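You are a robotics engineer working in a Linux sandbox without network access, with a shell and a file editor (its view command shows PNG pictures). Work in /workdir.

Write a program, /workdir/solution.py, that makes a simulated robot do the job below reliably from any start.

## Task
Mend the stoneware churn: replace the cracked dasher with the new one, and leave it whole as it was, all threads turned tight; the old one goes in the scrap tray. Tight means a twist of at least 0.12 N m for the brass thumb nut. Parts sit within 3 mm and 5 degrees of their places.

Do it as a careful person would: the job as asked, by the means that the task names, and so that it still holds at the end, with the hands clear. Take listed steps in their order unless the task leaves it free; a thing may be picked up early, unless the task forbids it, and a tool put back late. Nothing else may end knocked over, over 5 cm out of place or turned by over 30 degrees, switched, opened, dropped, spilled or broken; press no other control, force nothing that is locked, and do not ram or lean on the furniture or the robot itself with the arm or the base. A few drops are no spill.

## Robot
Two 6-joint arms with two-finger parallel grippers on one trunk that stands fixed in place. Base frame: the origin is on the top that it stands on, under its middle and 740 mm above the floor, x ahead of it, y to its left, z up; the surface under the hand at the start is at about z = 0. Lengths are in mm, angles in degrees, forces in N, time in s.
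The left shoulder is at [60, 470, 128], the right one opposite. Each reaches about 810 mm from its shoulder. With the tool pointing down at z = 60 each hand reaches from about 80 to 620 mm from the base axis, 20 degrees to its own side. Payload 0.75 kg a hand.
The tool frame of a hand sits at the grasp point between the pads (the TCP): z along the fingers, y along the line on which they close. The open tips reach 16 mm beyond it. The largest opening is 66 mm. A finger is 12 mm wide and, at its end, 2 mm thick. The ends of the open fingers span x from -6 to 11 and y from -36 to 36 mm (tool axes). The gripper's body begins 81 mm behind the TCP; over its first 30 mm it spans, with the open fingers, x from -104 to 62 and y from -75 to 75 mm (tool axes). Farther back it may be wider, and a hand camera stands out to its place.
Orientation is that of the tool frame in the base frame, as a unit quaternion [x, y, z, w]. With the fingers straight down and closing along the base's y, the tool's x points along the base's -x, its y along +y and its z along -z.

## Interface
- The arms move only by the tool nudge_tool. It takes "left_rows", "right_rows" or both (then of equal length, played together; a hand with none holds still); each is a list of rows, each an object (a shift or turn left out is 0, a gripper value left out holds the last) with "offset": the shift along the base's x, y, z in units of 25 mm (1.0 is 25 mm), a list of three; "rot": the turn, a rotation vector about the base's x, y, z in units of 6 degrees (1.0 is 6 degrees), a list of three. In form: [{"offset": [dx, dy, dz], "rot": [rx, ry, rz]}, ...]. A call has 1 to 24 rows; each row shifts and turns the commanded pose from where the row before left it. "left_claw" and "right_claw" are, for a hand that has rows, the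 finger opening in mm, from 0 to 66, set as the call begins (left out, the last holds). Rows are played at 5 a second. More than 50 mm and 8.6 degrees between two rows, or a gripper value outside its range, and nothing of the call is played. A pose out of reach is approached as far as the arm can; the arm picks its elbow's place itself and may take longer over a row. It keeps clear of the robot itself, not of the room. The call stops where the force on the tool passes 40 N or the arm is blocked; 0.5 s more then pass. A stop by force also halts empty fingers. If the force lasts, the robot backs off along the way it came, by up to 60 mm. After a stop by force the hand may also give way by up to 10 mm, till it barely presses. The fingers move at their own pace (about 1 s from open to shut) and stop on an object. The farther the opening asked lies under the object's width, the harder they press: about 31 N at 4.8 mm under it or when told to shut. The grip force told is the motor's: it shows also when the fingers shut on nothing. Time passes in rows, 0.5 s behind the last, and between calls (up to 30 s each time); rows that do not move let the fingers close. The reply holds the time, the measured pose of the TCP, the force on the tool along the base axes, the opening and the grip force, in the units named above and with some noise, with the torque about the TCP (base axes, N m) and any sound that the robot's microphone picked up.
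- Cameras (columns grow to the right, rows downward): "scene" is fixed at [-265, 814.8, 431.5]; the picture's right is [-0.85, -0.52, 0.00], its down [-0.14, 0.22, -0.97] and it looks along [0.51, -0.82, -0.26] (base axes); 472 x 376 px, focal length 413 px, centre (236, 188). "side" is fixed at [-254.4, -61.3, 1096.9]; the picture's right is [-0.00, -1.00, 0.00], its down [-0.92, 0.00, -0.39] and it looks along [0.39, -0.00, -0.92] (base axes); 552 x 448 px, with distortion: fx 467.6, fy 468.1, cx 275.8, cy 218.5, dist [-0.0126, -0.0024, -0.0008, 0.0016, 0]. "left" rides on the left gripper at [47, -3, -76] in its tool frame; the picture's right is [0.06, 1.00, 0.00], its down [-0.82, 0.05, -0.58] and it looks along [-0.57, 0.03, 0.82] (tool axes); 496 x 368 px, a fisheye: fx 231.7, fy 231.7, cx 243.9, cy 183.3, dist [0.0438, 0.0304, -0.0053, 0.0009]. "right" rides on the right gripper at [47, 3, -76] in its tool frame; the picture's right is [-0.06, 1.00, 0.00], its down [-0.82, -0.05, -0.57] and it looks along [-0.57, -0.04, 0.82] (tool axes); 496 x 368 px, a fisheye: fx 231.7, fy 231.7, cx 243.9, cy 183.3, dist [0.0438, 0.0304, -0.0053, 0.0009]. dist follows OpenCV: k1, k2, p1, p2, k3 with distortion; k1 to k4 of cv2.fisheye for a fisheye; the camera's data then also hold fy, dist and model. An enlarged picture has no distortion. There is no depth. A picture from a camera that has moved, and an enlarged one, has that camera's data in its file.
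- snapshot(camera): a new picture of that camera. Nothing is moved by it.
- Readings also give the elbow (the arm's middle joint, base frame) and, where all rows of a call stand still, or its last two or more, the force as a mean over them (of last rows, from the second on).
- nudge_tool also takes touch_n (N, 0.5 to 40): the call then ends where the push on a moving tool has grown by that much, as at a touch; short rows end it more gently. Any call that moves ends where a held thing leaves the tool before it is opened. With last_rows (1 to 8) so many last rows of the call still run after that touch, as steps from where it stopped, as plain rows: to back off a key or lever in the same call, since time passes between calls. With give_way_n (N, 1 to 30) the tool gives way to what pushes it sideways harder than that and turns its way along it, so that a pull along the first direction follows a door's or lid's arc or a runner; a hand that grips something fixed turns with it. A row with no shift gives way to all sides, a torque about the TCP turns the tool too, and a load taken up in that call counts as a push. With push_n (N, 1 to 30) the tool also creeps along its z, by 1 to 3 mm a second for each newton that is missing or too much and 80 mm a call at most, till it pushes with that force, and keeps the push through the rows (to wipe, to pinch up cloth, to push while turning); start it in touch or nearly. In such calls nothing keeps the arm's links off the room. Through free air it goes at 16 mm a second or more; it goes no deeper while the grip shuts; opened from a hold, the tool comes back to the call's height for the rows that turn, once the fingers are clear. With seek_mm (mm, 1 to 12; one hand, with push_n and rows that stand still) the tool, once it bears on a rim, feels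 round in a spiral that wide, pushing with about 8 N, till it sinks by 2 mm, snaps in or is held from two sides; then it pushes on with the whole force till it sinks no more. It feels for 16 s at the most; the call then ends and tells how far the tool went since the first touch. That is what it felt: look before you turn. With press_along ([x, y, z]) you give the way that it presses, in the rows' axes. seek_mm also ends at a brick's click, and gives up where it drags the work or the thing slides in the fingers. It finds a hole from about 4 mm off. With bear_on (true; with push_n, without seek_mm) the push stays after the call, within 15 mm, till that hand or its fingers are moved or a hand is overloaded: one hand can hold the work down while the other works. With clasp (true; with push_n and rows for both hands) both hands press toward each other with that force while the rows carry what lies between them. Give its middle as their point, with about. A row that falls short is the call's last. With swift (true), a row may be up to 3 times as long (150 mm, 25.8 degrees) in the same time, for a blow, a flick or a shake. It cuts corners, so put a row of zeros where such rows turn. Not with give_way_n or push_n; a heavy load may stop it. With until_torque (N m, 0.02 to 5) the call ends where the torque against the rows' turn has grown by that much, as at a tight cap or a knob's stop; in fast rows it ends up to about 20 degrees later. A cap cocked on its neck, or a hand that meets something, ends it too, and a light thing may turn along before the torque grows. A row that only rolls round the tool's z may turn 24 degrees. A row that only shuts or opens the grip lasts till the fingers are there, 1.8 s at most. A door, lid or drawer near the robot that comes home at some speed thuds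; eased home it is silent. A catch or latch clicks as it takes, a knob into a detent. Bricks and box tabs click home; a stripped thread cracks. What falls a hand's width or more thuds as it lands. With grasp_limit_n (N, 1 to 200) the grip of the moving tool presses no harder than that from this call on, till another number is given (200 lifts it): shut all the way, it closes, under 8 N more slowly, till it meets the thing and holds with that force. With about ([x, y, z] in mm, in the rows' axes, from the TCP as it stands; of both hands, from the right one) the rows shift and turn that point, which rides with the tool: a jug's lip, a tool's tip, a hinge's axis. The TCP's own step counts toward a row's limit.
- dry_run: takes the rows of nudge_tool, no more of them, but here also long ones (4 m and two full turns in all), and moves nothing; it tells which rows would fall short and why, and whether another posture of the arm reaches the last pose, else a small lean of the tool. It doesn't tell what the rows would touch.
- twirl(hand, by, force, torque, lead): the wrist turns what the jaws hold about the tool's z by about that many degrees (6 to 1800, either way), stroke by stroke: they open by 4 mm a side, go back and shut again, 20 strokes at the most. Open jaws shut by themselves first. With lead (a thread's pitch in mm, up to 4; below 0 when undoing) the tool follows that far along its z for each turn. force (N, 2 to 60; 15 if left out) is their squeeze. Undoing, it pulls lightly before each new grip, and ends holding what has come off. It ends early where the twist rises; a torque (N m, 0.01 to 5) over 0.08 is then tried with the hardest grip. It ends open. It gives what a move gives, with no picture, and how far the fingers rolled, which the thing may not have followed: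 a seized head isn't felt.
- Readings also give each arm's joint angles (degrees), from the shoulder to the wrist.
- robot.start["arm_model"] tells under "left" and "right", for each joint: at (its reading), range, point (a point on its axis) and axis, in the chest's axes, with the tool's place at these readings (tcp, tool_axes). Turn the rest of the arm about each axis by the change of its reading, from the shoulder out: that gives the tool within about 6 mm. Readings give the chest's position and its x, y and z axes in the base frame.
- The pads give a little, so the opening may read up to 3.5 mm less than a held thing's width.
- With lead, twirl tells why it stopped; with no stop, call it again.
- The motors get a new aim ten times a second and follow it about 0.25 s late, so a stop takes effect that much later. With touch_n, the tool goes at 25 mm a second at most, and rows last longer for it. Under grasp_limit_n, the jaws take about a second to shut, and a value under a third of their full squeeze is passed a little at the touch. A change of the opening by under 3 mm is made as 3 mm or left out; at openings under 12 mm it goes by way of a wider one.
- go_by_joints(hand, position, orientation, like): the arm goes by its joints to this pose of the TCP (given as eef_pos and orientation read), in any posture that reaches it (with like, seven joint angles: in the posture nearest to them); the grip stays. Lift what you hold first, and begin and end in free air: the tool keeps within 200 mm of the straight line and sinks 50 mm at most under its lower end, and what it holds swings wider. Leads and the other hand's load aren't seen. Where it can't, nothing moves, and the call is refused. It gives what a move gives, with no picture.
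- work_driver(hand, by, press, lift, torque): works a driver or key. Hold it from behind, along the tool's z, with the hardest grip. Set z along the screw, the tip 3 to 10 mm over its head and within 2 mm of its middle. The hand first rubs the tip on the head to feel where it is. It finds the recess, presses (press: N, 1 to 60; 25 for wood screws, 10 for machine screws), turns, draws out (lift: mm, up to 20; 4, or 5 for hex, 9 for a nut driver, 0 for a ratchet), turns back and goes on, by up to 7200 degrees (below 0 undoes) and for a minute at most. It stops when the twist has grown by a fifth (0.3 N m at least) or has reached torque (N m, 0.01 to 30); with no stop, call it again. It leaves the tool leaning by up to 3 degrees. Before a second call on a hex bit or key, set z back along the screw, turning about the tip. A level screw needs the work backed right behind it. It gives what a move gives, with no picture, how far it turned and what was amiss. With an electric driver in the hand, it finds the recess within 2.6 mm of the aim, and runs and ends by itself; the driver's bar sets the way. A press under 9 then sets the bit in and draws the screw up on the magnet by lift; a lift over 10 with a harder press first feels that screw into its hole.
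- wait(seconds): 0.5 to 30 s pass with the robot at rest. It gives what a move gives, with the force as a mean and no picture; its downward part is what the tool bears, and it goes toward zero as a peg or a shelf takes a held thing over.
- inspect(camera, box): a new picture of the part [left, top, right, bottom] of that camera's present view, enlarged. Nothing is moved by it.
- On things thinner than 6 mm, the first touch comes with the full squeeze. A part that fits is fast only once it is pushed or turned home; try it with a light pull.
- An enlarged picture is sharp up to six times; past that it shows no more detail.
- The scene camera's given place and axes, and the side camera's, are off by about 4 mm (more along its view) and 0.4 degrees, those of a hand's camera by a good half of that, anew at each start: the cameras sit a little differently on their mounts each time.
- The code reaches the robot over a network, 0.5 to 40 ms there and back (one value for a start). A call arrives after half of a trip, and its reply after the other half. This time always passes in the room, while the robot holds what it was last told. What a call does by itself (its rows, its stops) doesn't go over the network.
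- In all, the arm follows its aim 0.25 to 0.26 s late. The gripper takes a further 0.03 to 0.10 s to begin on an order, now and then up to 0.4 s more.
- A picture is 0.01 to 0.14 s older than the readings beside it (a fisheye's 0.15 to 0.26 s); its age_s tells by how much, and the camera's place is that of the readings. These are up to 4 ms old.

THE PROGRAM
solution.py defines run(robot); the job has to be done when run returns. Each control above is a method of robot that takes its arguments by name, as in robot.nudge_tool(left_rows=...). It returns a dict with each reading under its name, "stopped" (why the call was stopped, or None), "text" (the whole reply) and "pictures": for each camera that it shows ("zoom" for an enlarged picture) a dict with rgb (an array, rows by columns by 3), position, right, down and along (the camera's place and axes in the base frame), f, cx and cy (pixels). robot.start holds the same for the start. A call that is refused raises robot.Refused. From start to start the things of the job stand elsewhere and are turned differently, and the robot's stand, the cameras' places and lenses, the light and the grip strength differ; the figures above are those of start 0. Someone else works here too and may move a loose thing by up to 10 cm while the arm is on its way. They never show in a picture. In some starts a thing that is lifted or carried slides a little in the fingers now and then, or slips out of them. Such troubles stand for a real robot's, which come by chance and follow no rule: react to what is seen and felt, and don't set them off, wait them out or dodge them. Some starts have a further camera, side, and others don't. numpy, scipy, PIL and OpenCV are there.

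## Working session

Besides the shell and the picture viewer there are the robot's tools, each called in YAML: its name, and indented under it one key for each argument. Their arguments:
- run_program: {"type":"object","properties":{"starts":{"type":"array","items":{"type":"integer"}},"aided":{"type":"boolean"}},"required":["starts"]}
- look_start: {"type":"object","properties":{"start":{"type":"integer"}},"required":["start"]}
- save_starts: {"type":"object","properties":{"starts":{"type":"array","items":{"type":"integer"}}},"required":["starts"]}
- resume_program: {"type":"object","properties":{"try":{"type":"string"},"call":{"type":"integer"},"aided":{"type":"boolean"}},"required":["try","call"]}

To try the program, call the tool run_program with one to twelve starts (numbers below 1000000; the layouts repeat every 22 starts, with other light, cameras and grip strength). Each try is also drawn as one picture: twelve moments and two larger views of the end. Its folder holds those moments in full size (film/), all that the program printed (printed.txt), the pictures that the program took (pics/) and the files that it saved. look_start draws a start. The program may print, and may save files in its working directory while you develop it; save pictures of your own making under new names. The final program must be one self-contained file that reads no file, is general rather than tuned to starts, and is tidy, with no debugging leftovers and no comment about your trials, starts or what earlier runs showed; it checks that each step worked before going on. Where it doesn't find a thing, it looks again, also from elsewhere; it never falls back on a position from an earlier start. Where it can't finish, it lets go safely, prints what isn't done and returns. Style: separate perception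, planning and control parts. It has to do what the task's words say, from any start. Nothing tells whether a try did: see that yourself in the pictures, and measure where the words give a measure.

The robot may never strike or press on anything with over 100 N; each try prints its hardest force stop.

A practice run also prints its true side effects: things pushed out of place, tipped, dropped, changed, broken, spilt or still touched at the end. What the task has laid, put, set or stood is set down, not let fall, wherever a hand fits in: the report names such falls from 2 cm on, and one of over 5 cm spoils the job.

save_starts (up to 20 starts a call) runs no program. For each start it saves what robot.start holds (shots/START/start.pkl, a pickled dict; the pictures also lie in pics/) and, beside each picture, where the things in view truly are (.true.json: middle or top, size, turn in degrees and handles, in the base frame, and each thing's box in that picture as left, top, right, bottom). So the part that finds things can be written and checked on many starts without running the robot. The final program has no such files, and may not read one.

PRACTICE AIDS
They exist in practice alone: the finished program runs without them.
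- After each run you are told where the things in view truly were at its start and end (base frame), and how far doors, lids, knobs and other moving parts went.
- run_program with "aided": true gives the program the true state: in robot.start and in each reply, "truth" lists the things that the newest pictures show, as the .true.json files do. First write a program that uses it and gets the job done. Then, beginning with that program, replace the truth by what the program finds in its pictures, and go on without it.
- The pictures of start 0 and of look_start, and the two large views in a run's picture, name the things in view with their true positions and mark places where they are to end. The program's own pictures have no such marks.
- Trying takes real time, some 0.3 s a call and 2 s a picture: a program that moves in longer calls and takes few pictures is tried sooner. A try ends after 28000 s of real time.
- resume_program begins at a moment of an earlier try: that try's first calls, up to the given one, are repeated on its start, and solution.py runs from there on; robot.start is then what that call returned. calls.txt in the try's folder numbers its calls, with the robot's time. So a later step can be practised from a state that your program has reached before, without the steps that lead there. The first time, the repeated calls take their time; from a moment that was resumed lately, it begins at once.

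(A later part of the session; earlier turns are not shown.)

```bash
cd /workdir/dev; cat src/50_plan.py src/60_control.py
```

```text
# ============================================================================
# Planning
# ============================================================================

FLIP = np.diag([1.0, -1.0, -1.0])


def hand_axes(heading, lean=0.0):
    """The axes of a tool with its camera towards the heading, leaning its back that way by the given angle."""
    return turn((0, 0, heading)) @ turn((0, lean, 0)) @ FLIP


def polar(link, T):
    """A tool pose as seen from the shoulder: bearing, radius, height, the roll and two leans."""
    span = T[:3, 3] - link.shoulder
    swing = bearing(span)
    angles = Rotation.from_matrix(turn((0, 0, -swing - 180)) @ T[:3, :3] @ FLIP).as_euler("ZYX", degrees=True)
    return np.r_[swing, norm(span[:2]), T[2, 3], angles]


def from_polar(link, p):
    axes = turn((0, 0, p[0] + 180)) @ Rotation.from_euler("ZYX", p[3:], degrees=True).as_matrix() @ FLIP
    return frame(np.r_[link.shoulder[:2] + ring(p[1], 1, p[0])[0], p[2]], axes)


def between(A, B, share):
    return frame(A[:3, 3] + share * (B[:3, 3] - A[:3, 3]), turn(share * turn_of(B[:3, :3] @ A[:3, :3].T)) @ A[:3, :3])


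def line(A, B, step=25.0, swing=6.0):
    count = int(max(norm(B[:3, 3] - A[:3, 3]) / step, norm(turn_of(B[:3, :3] @ A[:3, :3].T)) / swing)) + 1
    return [between(A, B, (k + 1) / count) for k in range(count)]


def arc(link, A, B, step=30.0, swing=7.0):
    """Poses from A to B that swing round the shoulder and keep the wrist within its range."""
    a, b = polar(link, A), polar(link, B)
    d = b - a
    length = norm([np.radians(d[0]) * max(a[1], b[1]), d[1], d[2]])
    count = int(max(length / step, (abs(d[0] + d[3]) + norm(d[4:])) / swing)) + 1
    return [from_polar(link, a + d * (k + 1) / count) for k in range(count)]


def backed(T, distance):
    """A tool pose drawn back along the fingers."""
    return T @ frame((0, 0, -distance))


def hand_points(opening):
    """Points on the body of the hand, and on its fingers."""
    palm = [(x, y, z) for x in np.linspace(-104, 66, 8) for y in np.linspace(-75, 75, 7) for z in (-78, -160)
            if abs(y) < 60 or -60 < x < 45]
    wrist = np.vstack([at_height(ring(45, 8), z) for z in (-200, -245)])
    depths = np.arange(-44, 17, 5)
    blades = [(x * np.interp(z, (-45, 16), (24, 6)), side * (opening / 2 + np.interp(z, (-45, -20, 16), (45, 18, 3))), z)
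              for x, side, z in product((-1, 1), (-1, 1), depths)]
    return np.vstack([palm, wrist, [(70, -20, -66), (70, 20, -66)]]), np.array(blades)


class Planner:
    """Chooses hands, grasps, places, viewpoints and routes."""
    LEANS = (0, 10, 20, 30)
    ROOM = 12.0

    def __init__(self, scene):
        self.scene, self.links = scene, scene.world.links

    def inward(self, hand, T):
        """The heading from a place to the shoulder."""
        return bearing(self.links[hand].shoulder - T[:3, 3])

    def nearest_hand(self, T):
        return min(HANDS, key=lambda hand: norm((self.links[hand].shoulder - T[:3, 3])[:2]))

    def station(self, hand, swing=5.0, radius=270.0, lean=0.0, height=330.0):
        """A pose above all things, swung towards the middle by an angle."""
        link = self.links[hand]
        return from_polar(link, [-swing * np.sign(link.shoulder[1]), radius, height, 0, lean, 0])

    def overlook(self, hand, T, shift=0.0):
        """A pose above all things, from which the surroundings of a place show clear of the fingers."""
        link = self.links[hand]
        swing, distance = polar(link, T)[:2]
        radius = np.clip(distance - 30, 220, 430)
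        lean = np.clip((distance - radius - 30) / 8, -10, 25)
        return from_polar(link, [swing + np.degrees(shift / radius), radius, 310, 0, lean, 0])

    def obstacles(self, without=()):
        scene = self.scene
        return sum((KINDS[name].shape.placed(scene.pose(name)) for name in scene.names()
                    if scene.carrier(name) not in HANDS and not {name, scene.carrier(name)} & set(without)), ROBOT.solids)

    def clearance(self, hand, poses, opening):
        """How near the hand, with what it holds, comes to anything at these poses."""
        points, held = np.vstack(hand_points(opening)), self.scene.held(hand)
        if held:
            points = np.vstack([points, apply(self.scene.riding[held][1], KINDS[held].shape.edges[::3, :3])])
        solids = self.obstacles()
        return min(depth_outside(apply(T, points), solids).min() for T in poses)

    def judge(self, hand, name, place, support):
        """A function that tells how awkward a tool pose is for taking or leaving a part at a place."""
        kind, link = KINDS[name], self.links[hand]
        body, blades = hand_points(kind.opening)
        things, others = self.obstacles([name]), self.obstacles([name, support])
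        lift = max(kind.entry + 14 - place[2, 3], 0) if support == "churn" else 50

        def room(points, solids):
            return depth_outside(points, solids).min()

        def cost(T):
            strain = max(link.strain(T), link.strain(raised(T, lift)))
            if strain == np.inf:
                return strain
            back, tips = apply(T, body), apply(T, blades)
            free = min(room(back, things), room(tips, others), back[:, 2].min())
            close = min(room(tips, things), tips[:, 2].min())
            return strain + 10 / free + (close < 0.5) if free > 6 and close > -2.5 else np.inf
        return cost

    def grasps(self, hand, name, place, support, lean):
        """The workable grasps of a part at a place, leaning so far from its axis, each with its cost, the best first."""
        tilt, towards = tilt_of(place), bearing(place[:3, 2])
        if tilt > 10:
            options = [(0.3, hand_axes(towards, tilt - lean)), (0, hand_axes(towards + 180, lean - tilt))]
        elif name == "crank":
            options = [(extra, hand_axes(yaw_of(place) + turned, lean)) for extra, turned in ((0, 180), (0.6, 160), (0.6, 200), (1.2, 0))]
        else:
            options = [(0, hand_axes(self.inward(hand, place) + turned, lean)) for turned in range(-120, 121, 20)]
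        cost = self.judge(hand, name, place, support)
        poses = [(extra, KINDS[name].grasp(place, axes)) for extra, axes in options]
        return ranked((cost(T) + extra + lean / 15, T) for extra, T in poses)

    def placings(self, hand, name, offset, place, support):
        """The workable tool poses that bring a held part to a place, each with its cost, the best first.

        On the churn, a part that is put on as it was saves turning the crank afterwards.
        """
        extras = dict.fromkeys(range(0, 360, 15), 0)
        if support == "churn":
            extras = {"lid": {0: 0}, "crank": {0: 0, 180: 0.8},
                      "new dasher": {yaw: 0.7 * bool(yaw % 180) for yaw in extras}}.get(name, extras)
        cost = self.judge(hand, name, place, support)
        poses = [(extra, place @ upright(yaw=yaw) @ inv(offset)) for yaw, extra in extras.items()]
        return ranked((cost(T) + extra, T) for extra, T in poses)

    def transfer(self, name, source, target, hands=HANDS):
        """The best way to carry a part between two places, each a pose and a support: cost, hand and grasp."""
        options = []
        for hand in hands:
            for lean in self.LEANS:
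                if min(options, default=[np.inf], key=first)[0] < lean / 15:
                    break
                for cost, T in self.grasps(hand, name, *source, lean)[:None if name in ("lid", "crank") else 1]:
                    options += [(cost + more, hand, T) for more, _ in
                                self.placings(hand, name, inv(T) @ source[0], *target)[:1]]
        return min(options, default=None, key=first)

    def free_spots(self, name, margin):
        """Places on the bare table with room for a part, and that room."""
        room = np.minimum(self.scene.room, self.scene.free_room([name]))[::4, ::4] - KINDS[name].radius
        return GRID[::4, ::4][room > margin], room[room > margin]

    def parking(self, name, hand):
        """Where to keep a part for a while: handy, but out of the way. Room is left for larger parts to come."""
        taken = []
        larger = [other for other in ("lid", "crank") if name in ("nut", "crank") and self.scene.carrier(other) == "churn"]
        for part in [other for other in larger if other != name] + [name]:
            spots, room = self.free_spots(part, 10)
            for spot, radius in taken:
                room = np.minimum(room, norm(spots - spot) - radius - KINDS[part].radius)
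            own, other = (norm(spots - self.links[h].shoulder[:2]) for h in sorted(HANDS, key=lambda h: h != hand))
            costs = (np.abs(own - 300) + np.maximum(680 - other, 0) + 0.5 * np.maximum(150 - spots[:, 0], 0)
                     + 4 * np.maximum(65 - room, 0) + 0.4 * norm(spots - self.scene.pose("churn")[:2, 3]))
            for k in costs.argsort()[:60]:
                place = upright(*spots[k], 0, self.inward(hand, upright(*spots[k])) + 180)
                if room[k] > 10 and any(cost < 1.2 for cost, _ in self.grasps(hand, part, place, None, 0)):
                    taken.append((spots[k], KINDS[part].radius))
                    break
            else:
                raise Trouble(f"there is no room on the table for the {part}")
        return place

    def delivery(self, name, target):
        """The best way to bring a part, wherever it is, to a place: cost, hand and grasp; or None."""
        hand = self.scene.carrier(name)
        if hand not in HANDS:
            return self.transfer(name, (self.scene.pose(name), hand), target)
        return next(((cost, hand, None) for cost, _ in self.placings(hand, name, self.scene.riding[name][1], *target)), None)

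    def relay(self, name, target):
        """A place on the table from which a part can go on to its target: cost, hand, grasp and that place; or None."""
        spots, room = self.free_spots(name, 12)
        farther = np.max([norm(spots - link.shoulder[:2]) for link in self.links.values()], 0)
        options = []
        for k in (farther + 3 * np.maximum(35 - room, 0) + np.maximum(160 - norm(spots), 0)).argsort()[:12]:
            stop = (upright(*spots[k]), None)
            there, on = self.delivery(name, stop), self.transfer(name, stop, target, [self.nearest_hand(target[0])])
            if there and on:
                options.append((there[0] + on[0] + 15 / room[k], *there[1:], stop))
        return min(options, default=None, key=first)

    def next_leg(self, name, target):
        """The hand, the grasp and the place for the next leg of a part's way."""
        way = self.delivery(name, target)
        if way is None or way[0] > 2.5:
            relay = self.relay(name, target)
            if relay and (way is None or relay[0] + 0.5 < way[0]):
                return relay[1:]
        if way is None:
            raise Trouble(f"no hand can bring the {name} to its place")
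        return way[1], way[2], target

    def viewpoint(self, sight, name, base):
        """Near a pose of the hand, the one from which a thing shows best."""
        hand, options = sight.hand, []
        for roll, back, side, up in product((0, -45, 45, -90, 90), (0, 50, 110), (0, -170, 170), (0, 40)):
            T = base @ upright(yaw=roll)
            ahead = unit(T[:3, 0] * (1, 1, 0))
            shift = back * ahead + side * np.cross(UP, ahead) + up * UP
            options.append((norm(shift) / 700 + abs(roll) / 600, frame(shift) @ T))
        best = (0, base)
        for cost, T in ranked(options):
            if cost - 0.75 >= best[0]:
                break
            if self.links[hand].strain(T) < np.inf and self.clearance(hand, [T], sight.opening) > self.ROOM - 2:
                seen = self.scene.showing(sight._replace(reading=self.scene.world.reading_at(hand, T)), name)[1]
                best = min(best, (cost - min(seen, 0.75) + 0.3 * (seen < 0.45), T), key=first)
        return best[1]

    def route(self, hand, start, goal, opening):
        """Poses from start to goal that keep clear of everything, as low and short as can be."""
        link = self.links[hand]

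        def lifted(T, height, radius):
            p = polar(link, T)
            p[1:3] = min(p[1], radius), max(p[2], height)
            while p[1] > 250 and norm(link.wrist(from_polar(link, p)) - link.shoulder) > 0.96 * (link.upper + link.fore):
                p[1] -= 10
            return from_polar(link, p)

        needed = min(self.ROOM + 8, self.clearance(hand, [start, goal], opening) - 3)
        top, best = max(start[2, 3], goal[2, 3]), (-np.inf, None)
        for rise, radius in product((None, 0, 40, 80, 130, 200, 280), (999, 330, 250)):
            stops = [start, goal] if rise is None else [start, lifted(start, top + rise, radius), lifted(goal, top + rise, radius), goal]
            poses = [T for A, B in zip(stops, stops[1:]) if norm(log6(inv(A) @ B)) > 1 for T in arc(link, A, B)] or [goal]
            room = self.clearance(hand, poses, opening)
            if room >= needed:
                return poses
            best = max(best, (room, poses), key=first)
        if best[0] < min(3, needed - 3):
            raise Trouble("there is no clear way for the hand")
        return best[1]


def first(option):
    return option[0]


def ranked(options):
    return sorted((option for option in options if option[0] < np.inf), key=first)
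# ============================================================================
# Control: one arm
# ============================================================================

def rounded(T):
    """The robot keeps its orders to a tenth of a millimetre."""
    return frame(T[:3, 3].round(1), T[:3, :3])


class Arm:
    """One arm, moved in true poses. Its joints are soft and stick, so the orders have to lead the readings."""
    MOST_LEAD = np.array([np.inf, np.inf, np.inf, 0.9, 0.9, np.inf])   # so that the wrist gives way sideways

    def __init__(self, robot, scene, planner, hand):
        self.robot, self.scene, self.planner, self.hand = robot, scene, planner, hand
        self.world, self.link = scene.world, scene.world.links[hand]
        self.note(robot.start)
        self.order, self.order_known, self.shut = self.reading, False, False
        self.lens = View(robot.start["pictures"][hand])
        fit = self.lens.fit(fingers(self.opening), inv(self.lens.pose) @ self.reading, covariance([3] * 3, [0.25] * 3))
        self.world.enter_arm(hand, inv(fit.pose))

    def note(self, reply):
        self.reply, self.opening = reply, reply[self.hand + "_opening"]
        self.force, self.torque = reply[self.hand + "_force"], reply[self.hand + "_wrist_torque"]
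        axes = Rotation.from_quat(reply[self.hand + "_orientation"]).as_matrix()
        self.reading = self.scene.readings[self.hand] = frame(reply[self.hand + "_eef_pos"], axes)

    @property
    def pose(self):
        return self.world.tool(self.hand, self.reading)

    @property
    def at_ease(self):
        """The order that leaves every joint where it is, in the middle of its slack."""
        return self.link.bent(self.reading, self.link.slack(self.reading)[0])

    def play(self, orders, claw=None, **options):
        """Go through some orders, one for each row. Tells whether they ran to their end."""
        if claw is not None:
            options[self.hand + "_claw"], self.shut = float(claw), claw == 0
        for start in range(0, len(orders), 24):
            path = [rounded(T) for T in [self.order] + orders[start:start + 24]]
            rows = [{"offset": ((B[:3, 3] - A[:3, 3]) / 25).tolist(), "rot": (turn_of(B[:3, :3] @ A[:3, :3].T) / 6).tolist()}
                    for A, B in pairs(path)]
            self.note(self.robot.nudge_tool(**{self.hand + "_rows": rows}, **options))
            if self.reply["stopped"]:
                self.order, self.order_known = self.reading, False
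                return False
            self.order = path[-1]
        return True

    def reset_order(self):
        """Rows only shift the order; after a stop it has to be set outright, in free air."""
        order = rounded(self.at_ease)
        try:
            self.note(self.robot.go_by_joints(
                hand=self.hand, position=order[:3, 3].tolist(), like=list(self.reply[self.hand + "_joint angles"]),
                orientation=Rotation.from_matrix(order[:3, :3]).as_quat().tolist()))
        except self.robot.Refused:
            return
        self.order, self.order_known = order, True

    def holds(self, name):
        return self.shut and -4.5 < self.opening - KINDS[name].width < 3

    def relax(self, claw=None):
        """Stay in place without pressing on anything, while the fingers go to an opening."""
        orders = line(self.order, self.at_ease)
        self.play(orders + orders[-1:] * (claw is not None), claw)

    def pause(self):
        self.play([self.order])

    def roll(self, angle, rise=0.0, step=22.0, before=0, after=0, **options):
        """Turn the last joint alone, between some still rows; seen from above, a positive angle is anticlockwise."""
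        shares = [0] * before + list(np.linspace(0, 1, int(abs(angle) / step) + 2)[1:]) + [1] * after
        return self.play([raised(self.order, rise * share) @ upright(yaw=-angle * share) for share in shares], **options)

    def follow(self, poses, free=False, before=0, after=0, **options):
        """Go through some poses. Unless the way is free, the lead that the orders have built up is kept."""
        link, orders = self.link, [self.order]
        lead = wrap(link.angles(self.order) - link.angles(self.reading))
        for A, B in pairs([self.reading] + [self.world.reading_at(self.hand, T) for T in poses]):
            change, (middle, width) = wrap(link.angles(B) - link.angles(A)), link.slack(B)
            way = np.sign(change) * (np.abs(change) > 0.2 * width)
            most = width if free else self.MOST_LEAD
            spare = np.clip(lead - middle, -most, most)
            lead = middle + spare + way * np.maximum(0.7 * width - way * spare, 0)
            orders += line(orders[-1], link.bent(B, lead), 48, 8.4)
        return self.play(orders[:1] * before + orders[1:] + orders[-1:] * after, **options)

    def move(self, goal, **options):
        return self.follow(line(self.pose, goal), **options)

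    def travel(self, goal, claw=None):
        """Go to a pose by a clear route. Only an empty hand changes its opening."""
        claw = None if self.scene.held(self.hand) else claw
        if not self.order_known:
            self.reset_order()
        poses = self.planner.route(self.hand, self.pose, goal, max(self.opening, claw or 0))
        if not self.follow(poses, free=True, after=2, claw=claw):
            raise Trouble("the hand was stopped on its way")

    def stir(self, way, radius, twist):
        """Ease off along a way and press on again, while the waist and the wrist move the fingers to and fro across it."""
        link, share = self.link, np.linspace(0, 1, 25)
        lead, onward = (wrap(link.angles(T) - link.angles(self.reading)) for T in (self.order, frame(way) @ self.reading))
        levers = np.array([norm((self.reading[:3, 3] - link.shoulder)[:2]), link.hand])
        swings = np.sin(6 * np.pi * share)[:, None] * ring(1, 48)[:25] * np.degrees(radius / levers)
        offsets = lead + np.outer(5 * share[1:] - 4, onward)
        offsets[:, [0, 4]] = swings[1:] + np.sign(np.diff(swings, axis=0)) * link.slack(self.reading)[1, [0, 4]]
        offsets[:, 3], offsets[:, 5] = 0, twist * np.sin(8 * np.pi * share[1:])
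        self.play([link.bent(self.reading, offset) for offset in offsets])

    def sight(self, name=None):
        """A new picture; with a name, an enlarged one of that thing."""
        sight = Sight(self.hand, self.reading, self.opening, self.lens)
        points = self.scene.showing(sight, name)[0] if name else []
        if len(points):
            pixels = self.lens.pixels(points)
            low, high = np.clip([pixels.min(0) - 16, pixels.max(0) + 16], 0, self.lens.size)
            if (high - low).max() < 240:
                reply = self.robot.inspect(camera=self.hand, box=np.r_[low, high].tolist())
                return sight._replace(view=View(reply["pictures"]["zoom"]))
        return sight._replace(view=View(self.robot.snapshot(camera=self.hand)["pictures"][self.hand]))


class Stroke:
    """A straight move in small steps that holds a point of the tool on its line and notices when it is held up."""

    def __init__(self, arm, way, point=(0, 0, 0)):
        self.arm, self.way, self.point = arm, way, point
        self.lag = 0.0   # how far the orders have run ahead of the tool
        self.friction = 9.0 if way[2] > 0 else 5.5   # the most force against the way that is read in free air

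    @property
    def place(self):
        return apply(self.arm.pose, self.point)

    @property
    def push(self):
        return -self.way @ self.arm.force - self.friction

    def sideways(self, vector):
        return vector - (vector @ self.way) * self.way

    def gap(self, goal):
        return (apply(goal, self.point) - self.place) @ self.way

    def miss(self, goal):
        return self.sideways(apply(goal, self.point) - self.place)

    def account(self, start, length):
        went = (self.place - start) @ self.way
        self.lag = max(0.0, self.lag + length - went)
        if went > max(2.0, 0.9 * length):
            self.lag, self.friction = 0.0, self.friction + np.clip(self.push, 0, 1)

    def step(self, goal, length):
        """Small corrections are left to the wrist, since the large joints stick."""
        start, shift = self.place, limited(self.miss(goal), 5)
        lever = start - self.arm.link.wrist(self.arm.pose)
        axes = turn(np.degrees(np.cross(lever, shift) / (lever @ lever))) @ self.arm.pose[:3, :3]
        lean = limited(self.sideways(turn_of(axes @ goal[:3, :3].T)), 0.7)
        target = frame(start + shift + length * self.way, turn(lean) @ goal[:3, :3]) @ frame(-np.array(self.point))
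        if not self.arm.move(target):
            raise Trouble("the hand was stopped")
        self.account(start, length)

    def line_up(self, goal, tolerance, depth=np.inf):
        """Correct what is amiss sideways and, if a tolerance for the depth is given, along the way."""
        for _ in range(5):
            gap = self.gap(goal) * (abs(self.gap(goal)) > depth)
            if norm(self.miss(goal)) < tolerance and not gap:
                break
            self.step(goal, gap)

    def run(self, goal, pace, press=4.5, tolerance=1.5, lag=20.0):
        """Go on to a goal, slowing down near it. Tells whether it was reached before the tool pressed on something."""
        while self.gap(goal) > tolerance:
            if self.push > press + 4 * (self.lag < 1) or self.lag > lag:
                return False
            self.step(goal, min(max(0.6 * self.gap(goal), min(self.gap(goal) - 0.5, 5), 2), pace))
        return True

    def work_in(self, goal, pace, twist):
        """Go on to a goal, stirring where the held part catches."""
        for count, radius in enumerate((2, 2.5, 3, 4, 5, 3)):
            if self.run(goal, pace, lag=pace + 2.5 + 1.5 * count):
                return True
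            start = self.place
            self.arm.stir(self.way, radius, twist)
            self.account(start, 1)
        return self.run(goal, pace)
```

```bash
cd /workdir/dev; cat src/70_job.py
```

```text
# ============================================================================
# Control: the job
# ============================================================================

class Job:
    STROKE = 300.0   # of the wrist on the nut
    PITCH = 1.0      # of its thread
    THREAD = 6.0     # the height by which the nut rises till it is free
    TIGHT = 0.25     # N m; well over what is asked, since friction blurs the reading
    ASIDE = 0.3      # of the wrist's axis from what it turns
    PLAY = 6.0       # of the crank on the hexagon
    OVER_DASHER = ("lid", "crank")
    TRIES = 6        # of each step

    def __init__(self, robot):
        self.scene = Scene(World(robot.start))
        self.planner = Planner(self.scene)
        self.arms = {hand: Arm(robot, self.scene, self.planner, hand) for hand in HANDS}
        self.troubles = (Trouble, robot.Refused)
        self.active = None
        self.missing = {}    # things that have to be found again, and where they were
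        self.home_yaw = {}   # of the parts on the churn, as they were
        self.undone = 0.0    # the height by which the strokes have raised the nut

    def use(self, hand):
        """Give one arm the table: the other goes aside."""
        if self.active not in (None, hand):
            self.arms[self.active].travel(self.planner.station(self.active), claw=66)
        self.active = hand
        return self.arms.get(hand)

    def churn_arm(self):
        return self.use(self.planner.nearest_hand(self.scene.pose("churn")))

    # ---- looking ----

    def look_round(self):
        """Pictures of the whole table, from both hands."""
        sights = []
        for hand in sorted(HANDS, key=lambda hand: hand != self.active):
            for station in ((65, 400), (105, 220, -10), (55, 220, -10), ()):
                self.use(hand).travel(self.planner.station(hand, *station), claw=66)
                sights.append(self.arms[hand].sight())
        return sights

    def survey(self):
        """Find all things, and learn the errors of both arms on the churn."""
        scene = self.scene
        for hand, arm in self.arms.items():
            arm.travel(self.planner.station(hand), claw=66)
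        sights = self.look_round()
        scene.map_table(sights)
        for name in ("old dasher", "lid", "crank", "nut"):
            scene.ride(name, "churn", upright(z=KINDS[name].seat), loose=name == "old dasher")
        sights += self.search("churn", scene.propose(sights, "churn", 4))
        sights += self.search("churn", [scene.pose("churn")], next(hand for hand in HANDS if hand != self.active))
        scene.map_table(sights)
        for place in scene.propose(sights, "leaflet", 1):
            scene.stand("leaflet", place, 5)
        self.search("tray", scene.propose(sights, "tray", 3))
        self.search("new dasher", scene.propose(sights, "new dasher", 4))

    def search(self, name, places, hand=None):
        """Look for a thing from above at some likely places, and from beside them; the likeliest come first."""
        sights = []
        for k, side in sorted(product(range(len(places)), (0, 1, -1)), key=lambda view: view[0] + 0.9 * abs(view[1])):
            arm = self.use(hand or self.planner.nearest_hand(places[k]))
            shift = side * (190 if self.scene.held(arm.hand) else 90)
            arm.travel(self.planner.overlook(arm.hand, places[k], shift), claw=66)
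            sights.append(arm.sight())
            if (self.scene.find if hand else self.scene.spot)(sights[-1], name):
                self.missing.pop(name, None)
                return sights
        raise Trouble(f"the {name} isn't to be seen")

    def check(self, arm, name):
        """Look at a standing thing from where the hand is. If it was moved, the plan is void."""
        before, sight = self.scene.pose(name), arm.sight()
        if not self.scene.spot(sight, name):
            self.missing[name] = before
            raise Trouble(f"the {name} doesn't show where it was")
        if norm((self.scene.pose(name) - before)[:2, 3]) > 25:
            raise Trouble(f"the {name} has moved")
        return sight

    def regard(self, arm, name, near, claw=None):
        """Go to a good view of a standing thing, near a pose, and check it."""
        arm.travel(self.planner.viewpoint(Sight(arm.hand, arm.reading, claw or arm.opening, arm.lens), name, near), claw)
        return self.check(arm, name)

    def gauge(self, arm, name, sight=None):
        """Measure how a part sits on the churn or in the hand."""
        if self.scene.carrier(name) == arm.hand:
            self.feel(arm, name)
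        if not self.scene.measure(sight or arm.sight(name), name):
            raise Trouble(f"the {name} doesn't show where it should")
        return self.scene.riding[name][1]

    @staticmethod
    def feel(arm, name):
        if not arm.holds(name):
            raise Trouble(f"the fingers don't hold the {name}")

    def get_to_know_churn(self):
        """Close looks with the hand turned three ways tell the churn, its parts and the wrist apart."""
        arm = self.churn_arm()
        for roll, height in ((70, 215), (0, 205), (-70, 205)):
            churn = self.scene.pose("churn")
            arm.travel(frame(apply(churn, height * UP), hand_axes(self.planner.inward(arm.hand, churn) + roll)), claw=50)
            sight = self.check(arm, "churn")
            for name in ("crank", "lid", "nut"):
                self.home_yaw[name] = yaw_of(self.gauge(arm, name, sight))
        self.home_yaw["new dasher"] = self.home_yaw["crank"]
        self.scene.ride("old dasher", "churn", upright(z=KINDS["old dasher"].seat, yaw=self.home_yaw["crank"]))

    # ---- taking and leaving ----

    def take_hold(self, arm, name, grasp):
        """Close the fingers on a part, with the hand turned as in a planned grasp."""
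        scene, kind = self.scene, KINDS[name]
        seated, planned = scene.carrier(name) == "churn", scene.pose(name)

        def goal():
            T = scene.pose(name)
            turned = upright(yaw=yaw_of(T) - yaw_of(planned) if name == "crank" else 0)
            return frame(apply(T, kind.grip * UP)) @ turned @ frame(-apply(planned, kind.grip * UP)) @ grasp

        if seated:
            self.regard(arm, "churn", backed(grasp, 55), kind.opening)
        if not seated or norm((arm.pose - backed(goal(), 55))[:3, 3]) > 20:
            arm.travel(backed(goal(), 55 if seated else 70), kind.opening)
        stroke = Stroke(arm, grasp[:3, 2])
        if not seated:
            self.check(arm, name)
            stroke.run(goal(), 25, tolerance=32)
            arm.pause()
            self.check(arm, name)
        elif not kind.top:
            self.gauge(arm, name)
        if not stroke.run(goal(), 25) and stroke.gap(goal()) > 3:
            raise Trouble(f"the fingers didn't get down round the {name}")
        stroke.line_up(goal(), 1.0 if name == "nut" else 1.6)
        arm.relax(claw=0)
        self.feel(arm, name)

    def lift(self, arm, name):
        """Raise the part that the fingers have closed on, until it is free."""
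        scene, kind, start = self.scene, KINDS[name], arm.pose
        height = kind.entry + 14 - scene.riding[name][1][2, 3] if name in scene.riding else 45
        stroke = Stroke(arm, UP)
        if not stroke.run(raised(start, height), 4, 7, height - 5):
            raise Trouble(f"the {name} doesn't come off")
        scene.ride(name, arm.hand, inv(start) @ scene.pose(name))
        if not stroke.run(raised(start, height + 20), 22, 10, 20):
            raise Trouble(f"the {name} catches on its way up")
        arm.pause()
        self.gauge(arm, name)

    def let_go(self, arm, name):
        arm.relax()
        arm.move(backed(arm.pose, 60), before=3, after=2, claw=KINDS[name].opening)

    def placing(self, arm, name, place, support):
        options = self.planner.placings(arm.hand, name, self.scene.riding[name][1], place, support)
        if not options:
            raise Trouble(f"the hand can't bring the {name} to its place")
        return options[0][1]

    def set_down(self, arm, name, place, support):
        """Stand the held part on the table or in the tray."""
        scene = self.scene
        if support == "tray":
            self.regard(arm, "tray", raised(self.placing(arm, name, place, support), 130))
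            place = raised(scene.pose("tray"), TRAY_FLOOR)
        goal = self.placing(arm, name, place, support)
        arm.travel(raised(goal, 50))
        place = goal @ scene.riding[name][1]
        self.feel(arm, name)
        scene.measure(arm.sight(name), name)
        goal = place @ inv(scene.riding[name][1])
        stroke = Stroke(arm, -UP)
        if not stroke.run(goal, 25, tolerance=9):
            raise Trouble(f"something is under the {name}")
        stroke.run(raised(goal, -5), 3, 3)
        self.feel(arm, name)
        left_at = scene.pose(name)
        scene.stand(name, upright(*left_at[:2, 3], place[2, 3], yaw_of(left_at)), 2)
        self.let_go(arm, name)
        self.check(arm, name)

    def seat_pose(self, name):
        """Where a part belongs, lined up with what it goes over."""
        scene, kind = self.scene, KINDS[name]
        churn = scene.pose("churn")
        place = churn @ upright(z=kind.seat, yaw=self.home_yaw.get(name, 0))
        if name in self.OVER_DASHER:
            dasher = nearest_turn(scene.pose("new dasher"), place, 180)
            place = upright(*apply(dasher, 111 * UP)[:2], place[2, 3], yaw_of(dasher if name == "crank" else place))
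        return upright(*place[:3, 3], yaw_of(place))

    def rest(self, name):
        """How far above its seat a part is left."""
        return self.THREAD if name == "nut" else 0.0

    def fit_on(self, arm, name):
        """Lower the held part over the rod until it is on its seat; the nut only until it sits on the thread."""
        scene, kind = self.scene, KINDS[name]
        entry, hover = kind.entry - kind.seat, ROD_TOP + 14 - kind.seat
        rest = self.rest(name)
        goal = self.placing(arm, name, self.seat_pose(name), "churn")
        turned = upright(yaw=yaw_of(inv(self.seat_pose(name)) @ goal @ scene.riding[name][1]))

        def aim():
            offset = scene.riding[name][1]
            return nearest_turn(self.seat_pose(name) @ turned, goal @ offset, kind.period) @ inv(offset)

        self.regard(arm, "churn", raised(goal, hover + 10))
        if name in self.OVER_DASHER:
            self.gauge(arm, "new dasher")
        arm.travel(raised(aim(), hover))
        self.gauge(arm, name)
        goal = aim()
        stroke = Stroke(arm, -UP, scene.riding[name][1][:3, 3])
        stroke.run(raised(goal, entry + 4), 5)
        stroke.line_up(goal, 0.4 if name in ("crank", "nut") else 0.7)
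        twist = 5 if name == "crank" else 0
        if (stroke.work_in(raised(goal, max(entry - 33, rest + 2)), 3, twist)
                and stroke.work_in(raised(goal, max(rest + 2, 6)), 16, twist)):
            stroke.run(raised(goal, rest - 4), 3, 3)
        self.feel(arm, name)
        if stroke.gap(goal) > rest + 3:
            raise Trouble(f"the {name} didn't go down to its seat")
        left_at = inv(scene.pose("churn")) @ scene.pose(name)
        scene.ride(name, "churn", upright(*apply(inv(scene.pose("churn")), self.seat_pose(name)[:3, 3] + rest * UP), yaw_of(left_at)))
        scene.world.loosen("churn", [1.5, 1.5, 0, 0, 0, 1])
        self.let_go(arm, name)
        self.check(arm, "churn")
        self.gauge(arm, name)

    def target(self, name, where):
        if where == "churn":
            return self.seat_pose(name), where
        if where == "tray":
            return raised(self.scene.pose("tray"), TRAY_FLOOR), where
        return self.planner.parking(name, self.planner.nearest_hand(self.scene.pose("churn"))), None

    def arrived(self, name, where):
        scene = self.scene
        if where == "churn":
            return scene.seated(name, self.rest(name))
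        return name in scene.standing and (where == "table" or scene.in_tray(scene.pose(name)))

    def bring(self, name, where):
        """Bring a part to the churn, the tray or the table, if need be by way of a place between the hands."""
        for _ in range(4):
            if self.arrived(name, where):
                return
            hand, grasp, (place, support) = self.planner.next_leg(name, self.target(name, where))
            arm = self.use(hand)
            if grasp is not None:
                self.take_hold(arm, name, grasp)
                self.lift(arm, name)
            if support == "churn":
                self.fit_on(arm, name)
            else:
                self.set_down(arm, name, place, support)
        raise Trouble(f"the {name} didn't get to the {where}")

    # ---- turning ----

    def over_nut(self, arm, roll):
        nut = self.scene.pose("nut")
        return KINDS["nut"].grasp(nut, hand_axes(self.planner.inward(arm.hand, nut) + roll), self.ASIDE)

    def turn_nut(self, arm, angle, **options):
        """Turn the held nut, following its thread. Tells whether the wrist went all the way."""
        start = polar(arm.link, arm.reading)[3]
        ran = arm.roll(angle, rise=self.PITCH * angle / 360, **options)
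        height = self.scene.height("nut") + self.PITCH * (polar(arm.link, arm.reading)[3] - start) / 360
        self.scene.ride("nut", "churn", upright(z=KINDS["nut"].seat + np.clip(height, 0, self.THREAD)))
        if height < 1.5:
            self.scene.loose.add("crank")
        self.feel(arm, "nut")
        return ran

    def regrip_nut(self, arm, roll):
        """Let go of the nut, turn the wrist back, look, and take it again."""
        arm.roll(roll - polar(arm.link, arm.reading)[3], before=2, after=1, claw=KINDS["nut"].opening)
        self.scene.world.loosen("churn", [0.7, 0.7, 0, 0, 0, 1])
        self.gauge(arm, "nut", self.check(arm, "churn"))
        Stroke(arm, -UP).line_up(self.over_nut(arm, roll), 1.0, 1.5)
        arm.relax(claw=0)
        self.feel(arm, "nut")

    def undo_nut(self):
        """Turn the nut till it has been seen near the end of its thread, and one stroke more; then lift it."""
        if not self.scene.seated("nut", self.THREAD):
            return
        arm = self.churn_arm()
        self.take_hold(arm, "nut", self.over_nut(arm, -self.STROKE / 2))
        for _ in range(14):
            last = self.scene.height("nut") > self.THREAD - 1.2
            self.turn_nut(arm, self.STROKE)
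            self.undone += self.PITCH * self.STROKE / 360
            if last and self.undone > self.THREAD + 0.5:
                self.lift(arm, "nut")
                return
            self.regrip_nut(arm, -self.STROKE / 2)
        raise Trouble("the nut doesn't come up its thread")

    def wind_up(self, arm):
        """Turn the nut on by degrees. Tells whether it then bears the full twist."""
        for _ in range(12):
            arm.pause()
            if arm.torque[2] > self.TIGHT:
                return True
            if polar(arm.link, arm.reading)[3] < -162:
                break
            arm.roll(-2.5)
        return False

    def tighten_nut(self):
        self.bring("nut", "churn")
        arm = self.churn_arm()
        self.take_hold(arm, "nut", self.over_nut(arm, self.STROKE / 2))
        for _ in range(16):
            ran = self.turn_nut(arm, -self.STROKE, step=22 if self.scene.height("nut") > 2.2 else 8, until_torque=0.12)
            if not ran and self.wind_up(arm):
                break
            self.regrip_nut(arm, self.STROKE / 2)
        else:
            raise Trouble("the nut doesn't get tight")
        self.let_go(arm, "nut")
        self.check(arm, "churn")
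        self.gauge(arm, "nut")
        if not self.scene.seated("nut"):
            raise Trouble("the nut is stuck above its seat")

    def turn_crank_home(self):
        """Turn the crank to where it pointed; going a little past leaves the dasher in line with it."""
        self.bring("crank", "churn")
        for _ in range(4):
            off = wrap(self.home_yaw["crank"] - yaw_of(self.scene.riding["crank"][1]))
            if abs(off) < 2.5:
                return
            arm, crank = self.churn_arm(), self.scene.pose("crank")
            angle = off + np.sign(off) * self.PLAY
            grasps = [(cost + (polar(arm.link, T)[3] + angle) ** 2 / 9000, T)
                      for cost, T in self.planner.grasps(arm.hand, "crank", crank, "churn", 0)
                      if abs(polar(arm.link, T)[3] + angle) < 163]
            if not grasps:
                raise Trouble("the hand can't turn the crank")
            self.take_hold(arm, "crank", KINDS["crank"].grasp(crank, min(grasps, key=first)[1][:3, :3], self.ASIDE))
            arm.roll(angle, step=8)
            arm.roll(off - angle)
            for name in ("crank", "new dasher"):
                offset = self.scene.riding[name][1]
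                self.scene.ride(name, "churn", upright(yaw=self.home_yaw["crank"] - yaw_of(offset)) @ offset)
            self.let_go(arm, "crank")
            self.check(arm, "churn")
            self.gauge(arm, "crank")
        raise Trouble("the crank doesn't point where it did")

    def look_over(self):
        """See that the crank still points the right way and that all parts are on their seats."""
        arm = self.churn_arm()
        self.regard(arm, "churn", backed(self.over_nut(arm, 0), 55), 50)
        self.gauge(arm, "crank")
        self.turn_crank_home()
        for name in ("lid", "crank", "nut"):
            self.gauge(arm, name)
            if not self.scene.seated(name):
                raise Trouble(f"the {name} isn't on its seat")

    # ---- after trouble ----

    def attempt(self, step, part=None):
        """Do a step; after trouble draw back, find what is amiss, and take it up again. Tells whether it was done."""
        for count in range(self.TRIES):
            try:
                if count:
                    self.recover(part)
                step()
                return True
            except self.troubles as trouble:
                print(f"Setback: {trouble}.")
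        return False

    def recover(self, part):
        if self.active:
            self.withdraw(self.arms[self.active])
        for name in dict.fromkeys([*self.missing, *filter(None, [part])]):
            self.locate(name)

    def withdraw(self, arm):
        """Draw the hand back from its work. A part that it still holds is kept."""
        scene, name = self.scene, self.scene.held(arm.hand)
        if name and arm.holds(name):
            T = scene.pose(name)
            rise = (ROD_TOP + 20 if scene.over_churn(T) else 50) - T[2, 3]
            arm.relax()
            if not Stroke(arm, UP).work_in(raised(arm.pose, rise), 12, 3):
                raise Trouble(f"the {name} is stuck")
            return
        if name:
            self.missing[name] = scene.pose(name)
            scene.forget(name)
        arm.relax(claw=min(arm.opening + 16, 66) if arm.shut else None)
        if arm.pose[2, 3] < 240:
            Stroke(arm, -arm.pose[:3, 2]).run(backed(arm.pose, 70), 25, 12, 10)

    def locate(self, name):
        """Find a thing afresh: in the hand, on the churn, near where it was, or anywhere on the table."""
        scene = self.scene
        if scene.carrier(name) in HANDS:
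            if not scene.measure(self.arms[scene.carrier(name)].sight(name), name):
                self.bring(name, "table")
            return
        last = self.missing[name] if name in self.missing else self.missing.setdefault(name, scene.pose(name))
        if KINDS[name].seat and scene.over_churn(last) and self.find_on_churn(name):
            del self.missing[name]
            return
        try:
            self.search(name, [last])
        except Trouble:
            self.search(name, scene.propose(self.look_round(), name, 3))

    def find_on_churn(self, name):
        """Look at the churn from above, with the hand turned three ways, for a part that may have fallen on it."""
        scene, arm = self.scene, self.churn_arm()
        for roll in (0, 70, -70):
            scene.forget(name)
            churn = scene.pose("churn")
            above = frame(apply(churn, 215 * UP), hand_axes(self.planner.inward(arm.hand, churn) + roll))
            sight = self.regard(arm, "churn", above, 66)
            if scene.find_on_churn(sight, name) and scene.measure(arm.sight(name), name):
                return True
        scene.forget(name)
        return False

    def finish(self):
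        """Set down whatever is still held, and take the hands clear."""
        for hand, arm in self.arms.items():
            name = self.scene.held(hand)
            if hand == self.active and (name or arm.pose[2, 3] < 200):
                self.withdraw(arm)
            if name and arm.holds(name):
                self.bring(name, "table")
        self.use(None)


def run(robot):
    job = Job(robot)

    def moving(name, where):
        return f"bring the {name} to the {where}", partial(job.bring, name, where), name

    steps = [
        ("find the things", job.survey, None),
        ("measure the churn", job.get_to_know_churn, None),
        ("undo the nut", job.undo_nut, "nut"),
        moving("nut", "table"), moving("crank", "table"), moving("lid", "table"), moving("old dasher", "tray"),
        moving("new dasher", "churn"), moving("lid", "churn"),
        ("put the crank back as it was", job.turn_crank_home, "crank"),
        ("put the nut on and tighten it", job.tighten_nut, "nut"),
        ("look the churn over", job.look_over, None)]
    while steps and job.attempt(*steps[0][1:]):
        del steps[0]
    left = [text for text, _, _ in steps] + ["take the hands clear"] * (not job.attempt(job.finish))
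    print(f"Not done: {'; '.join(left)}." if left else "The churn is mended.")
```

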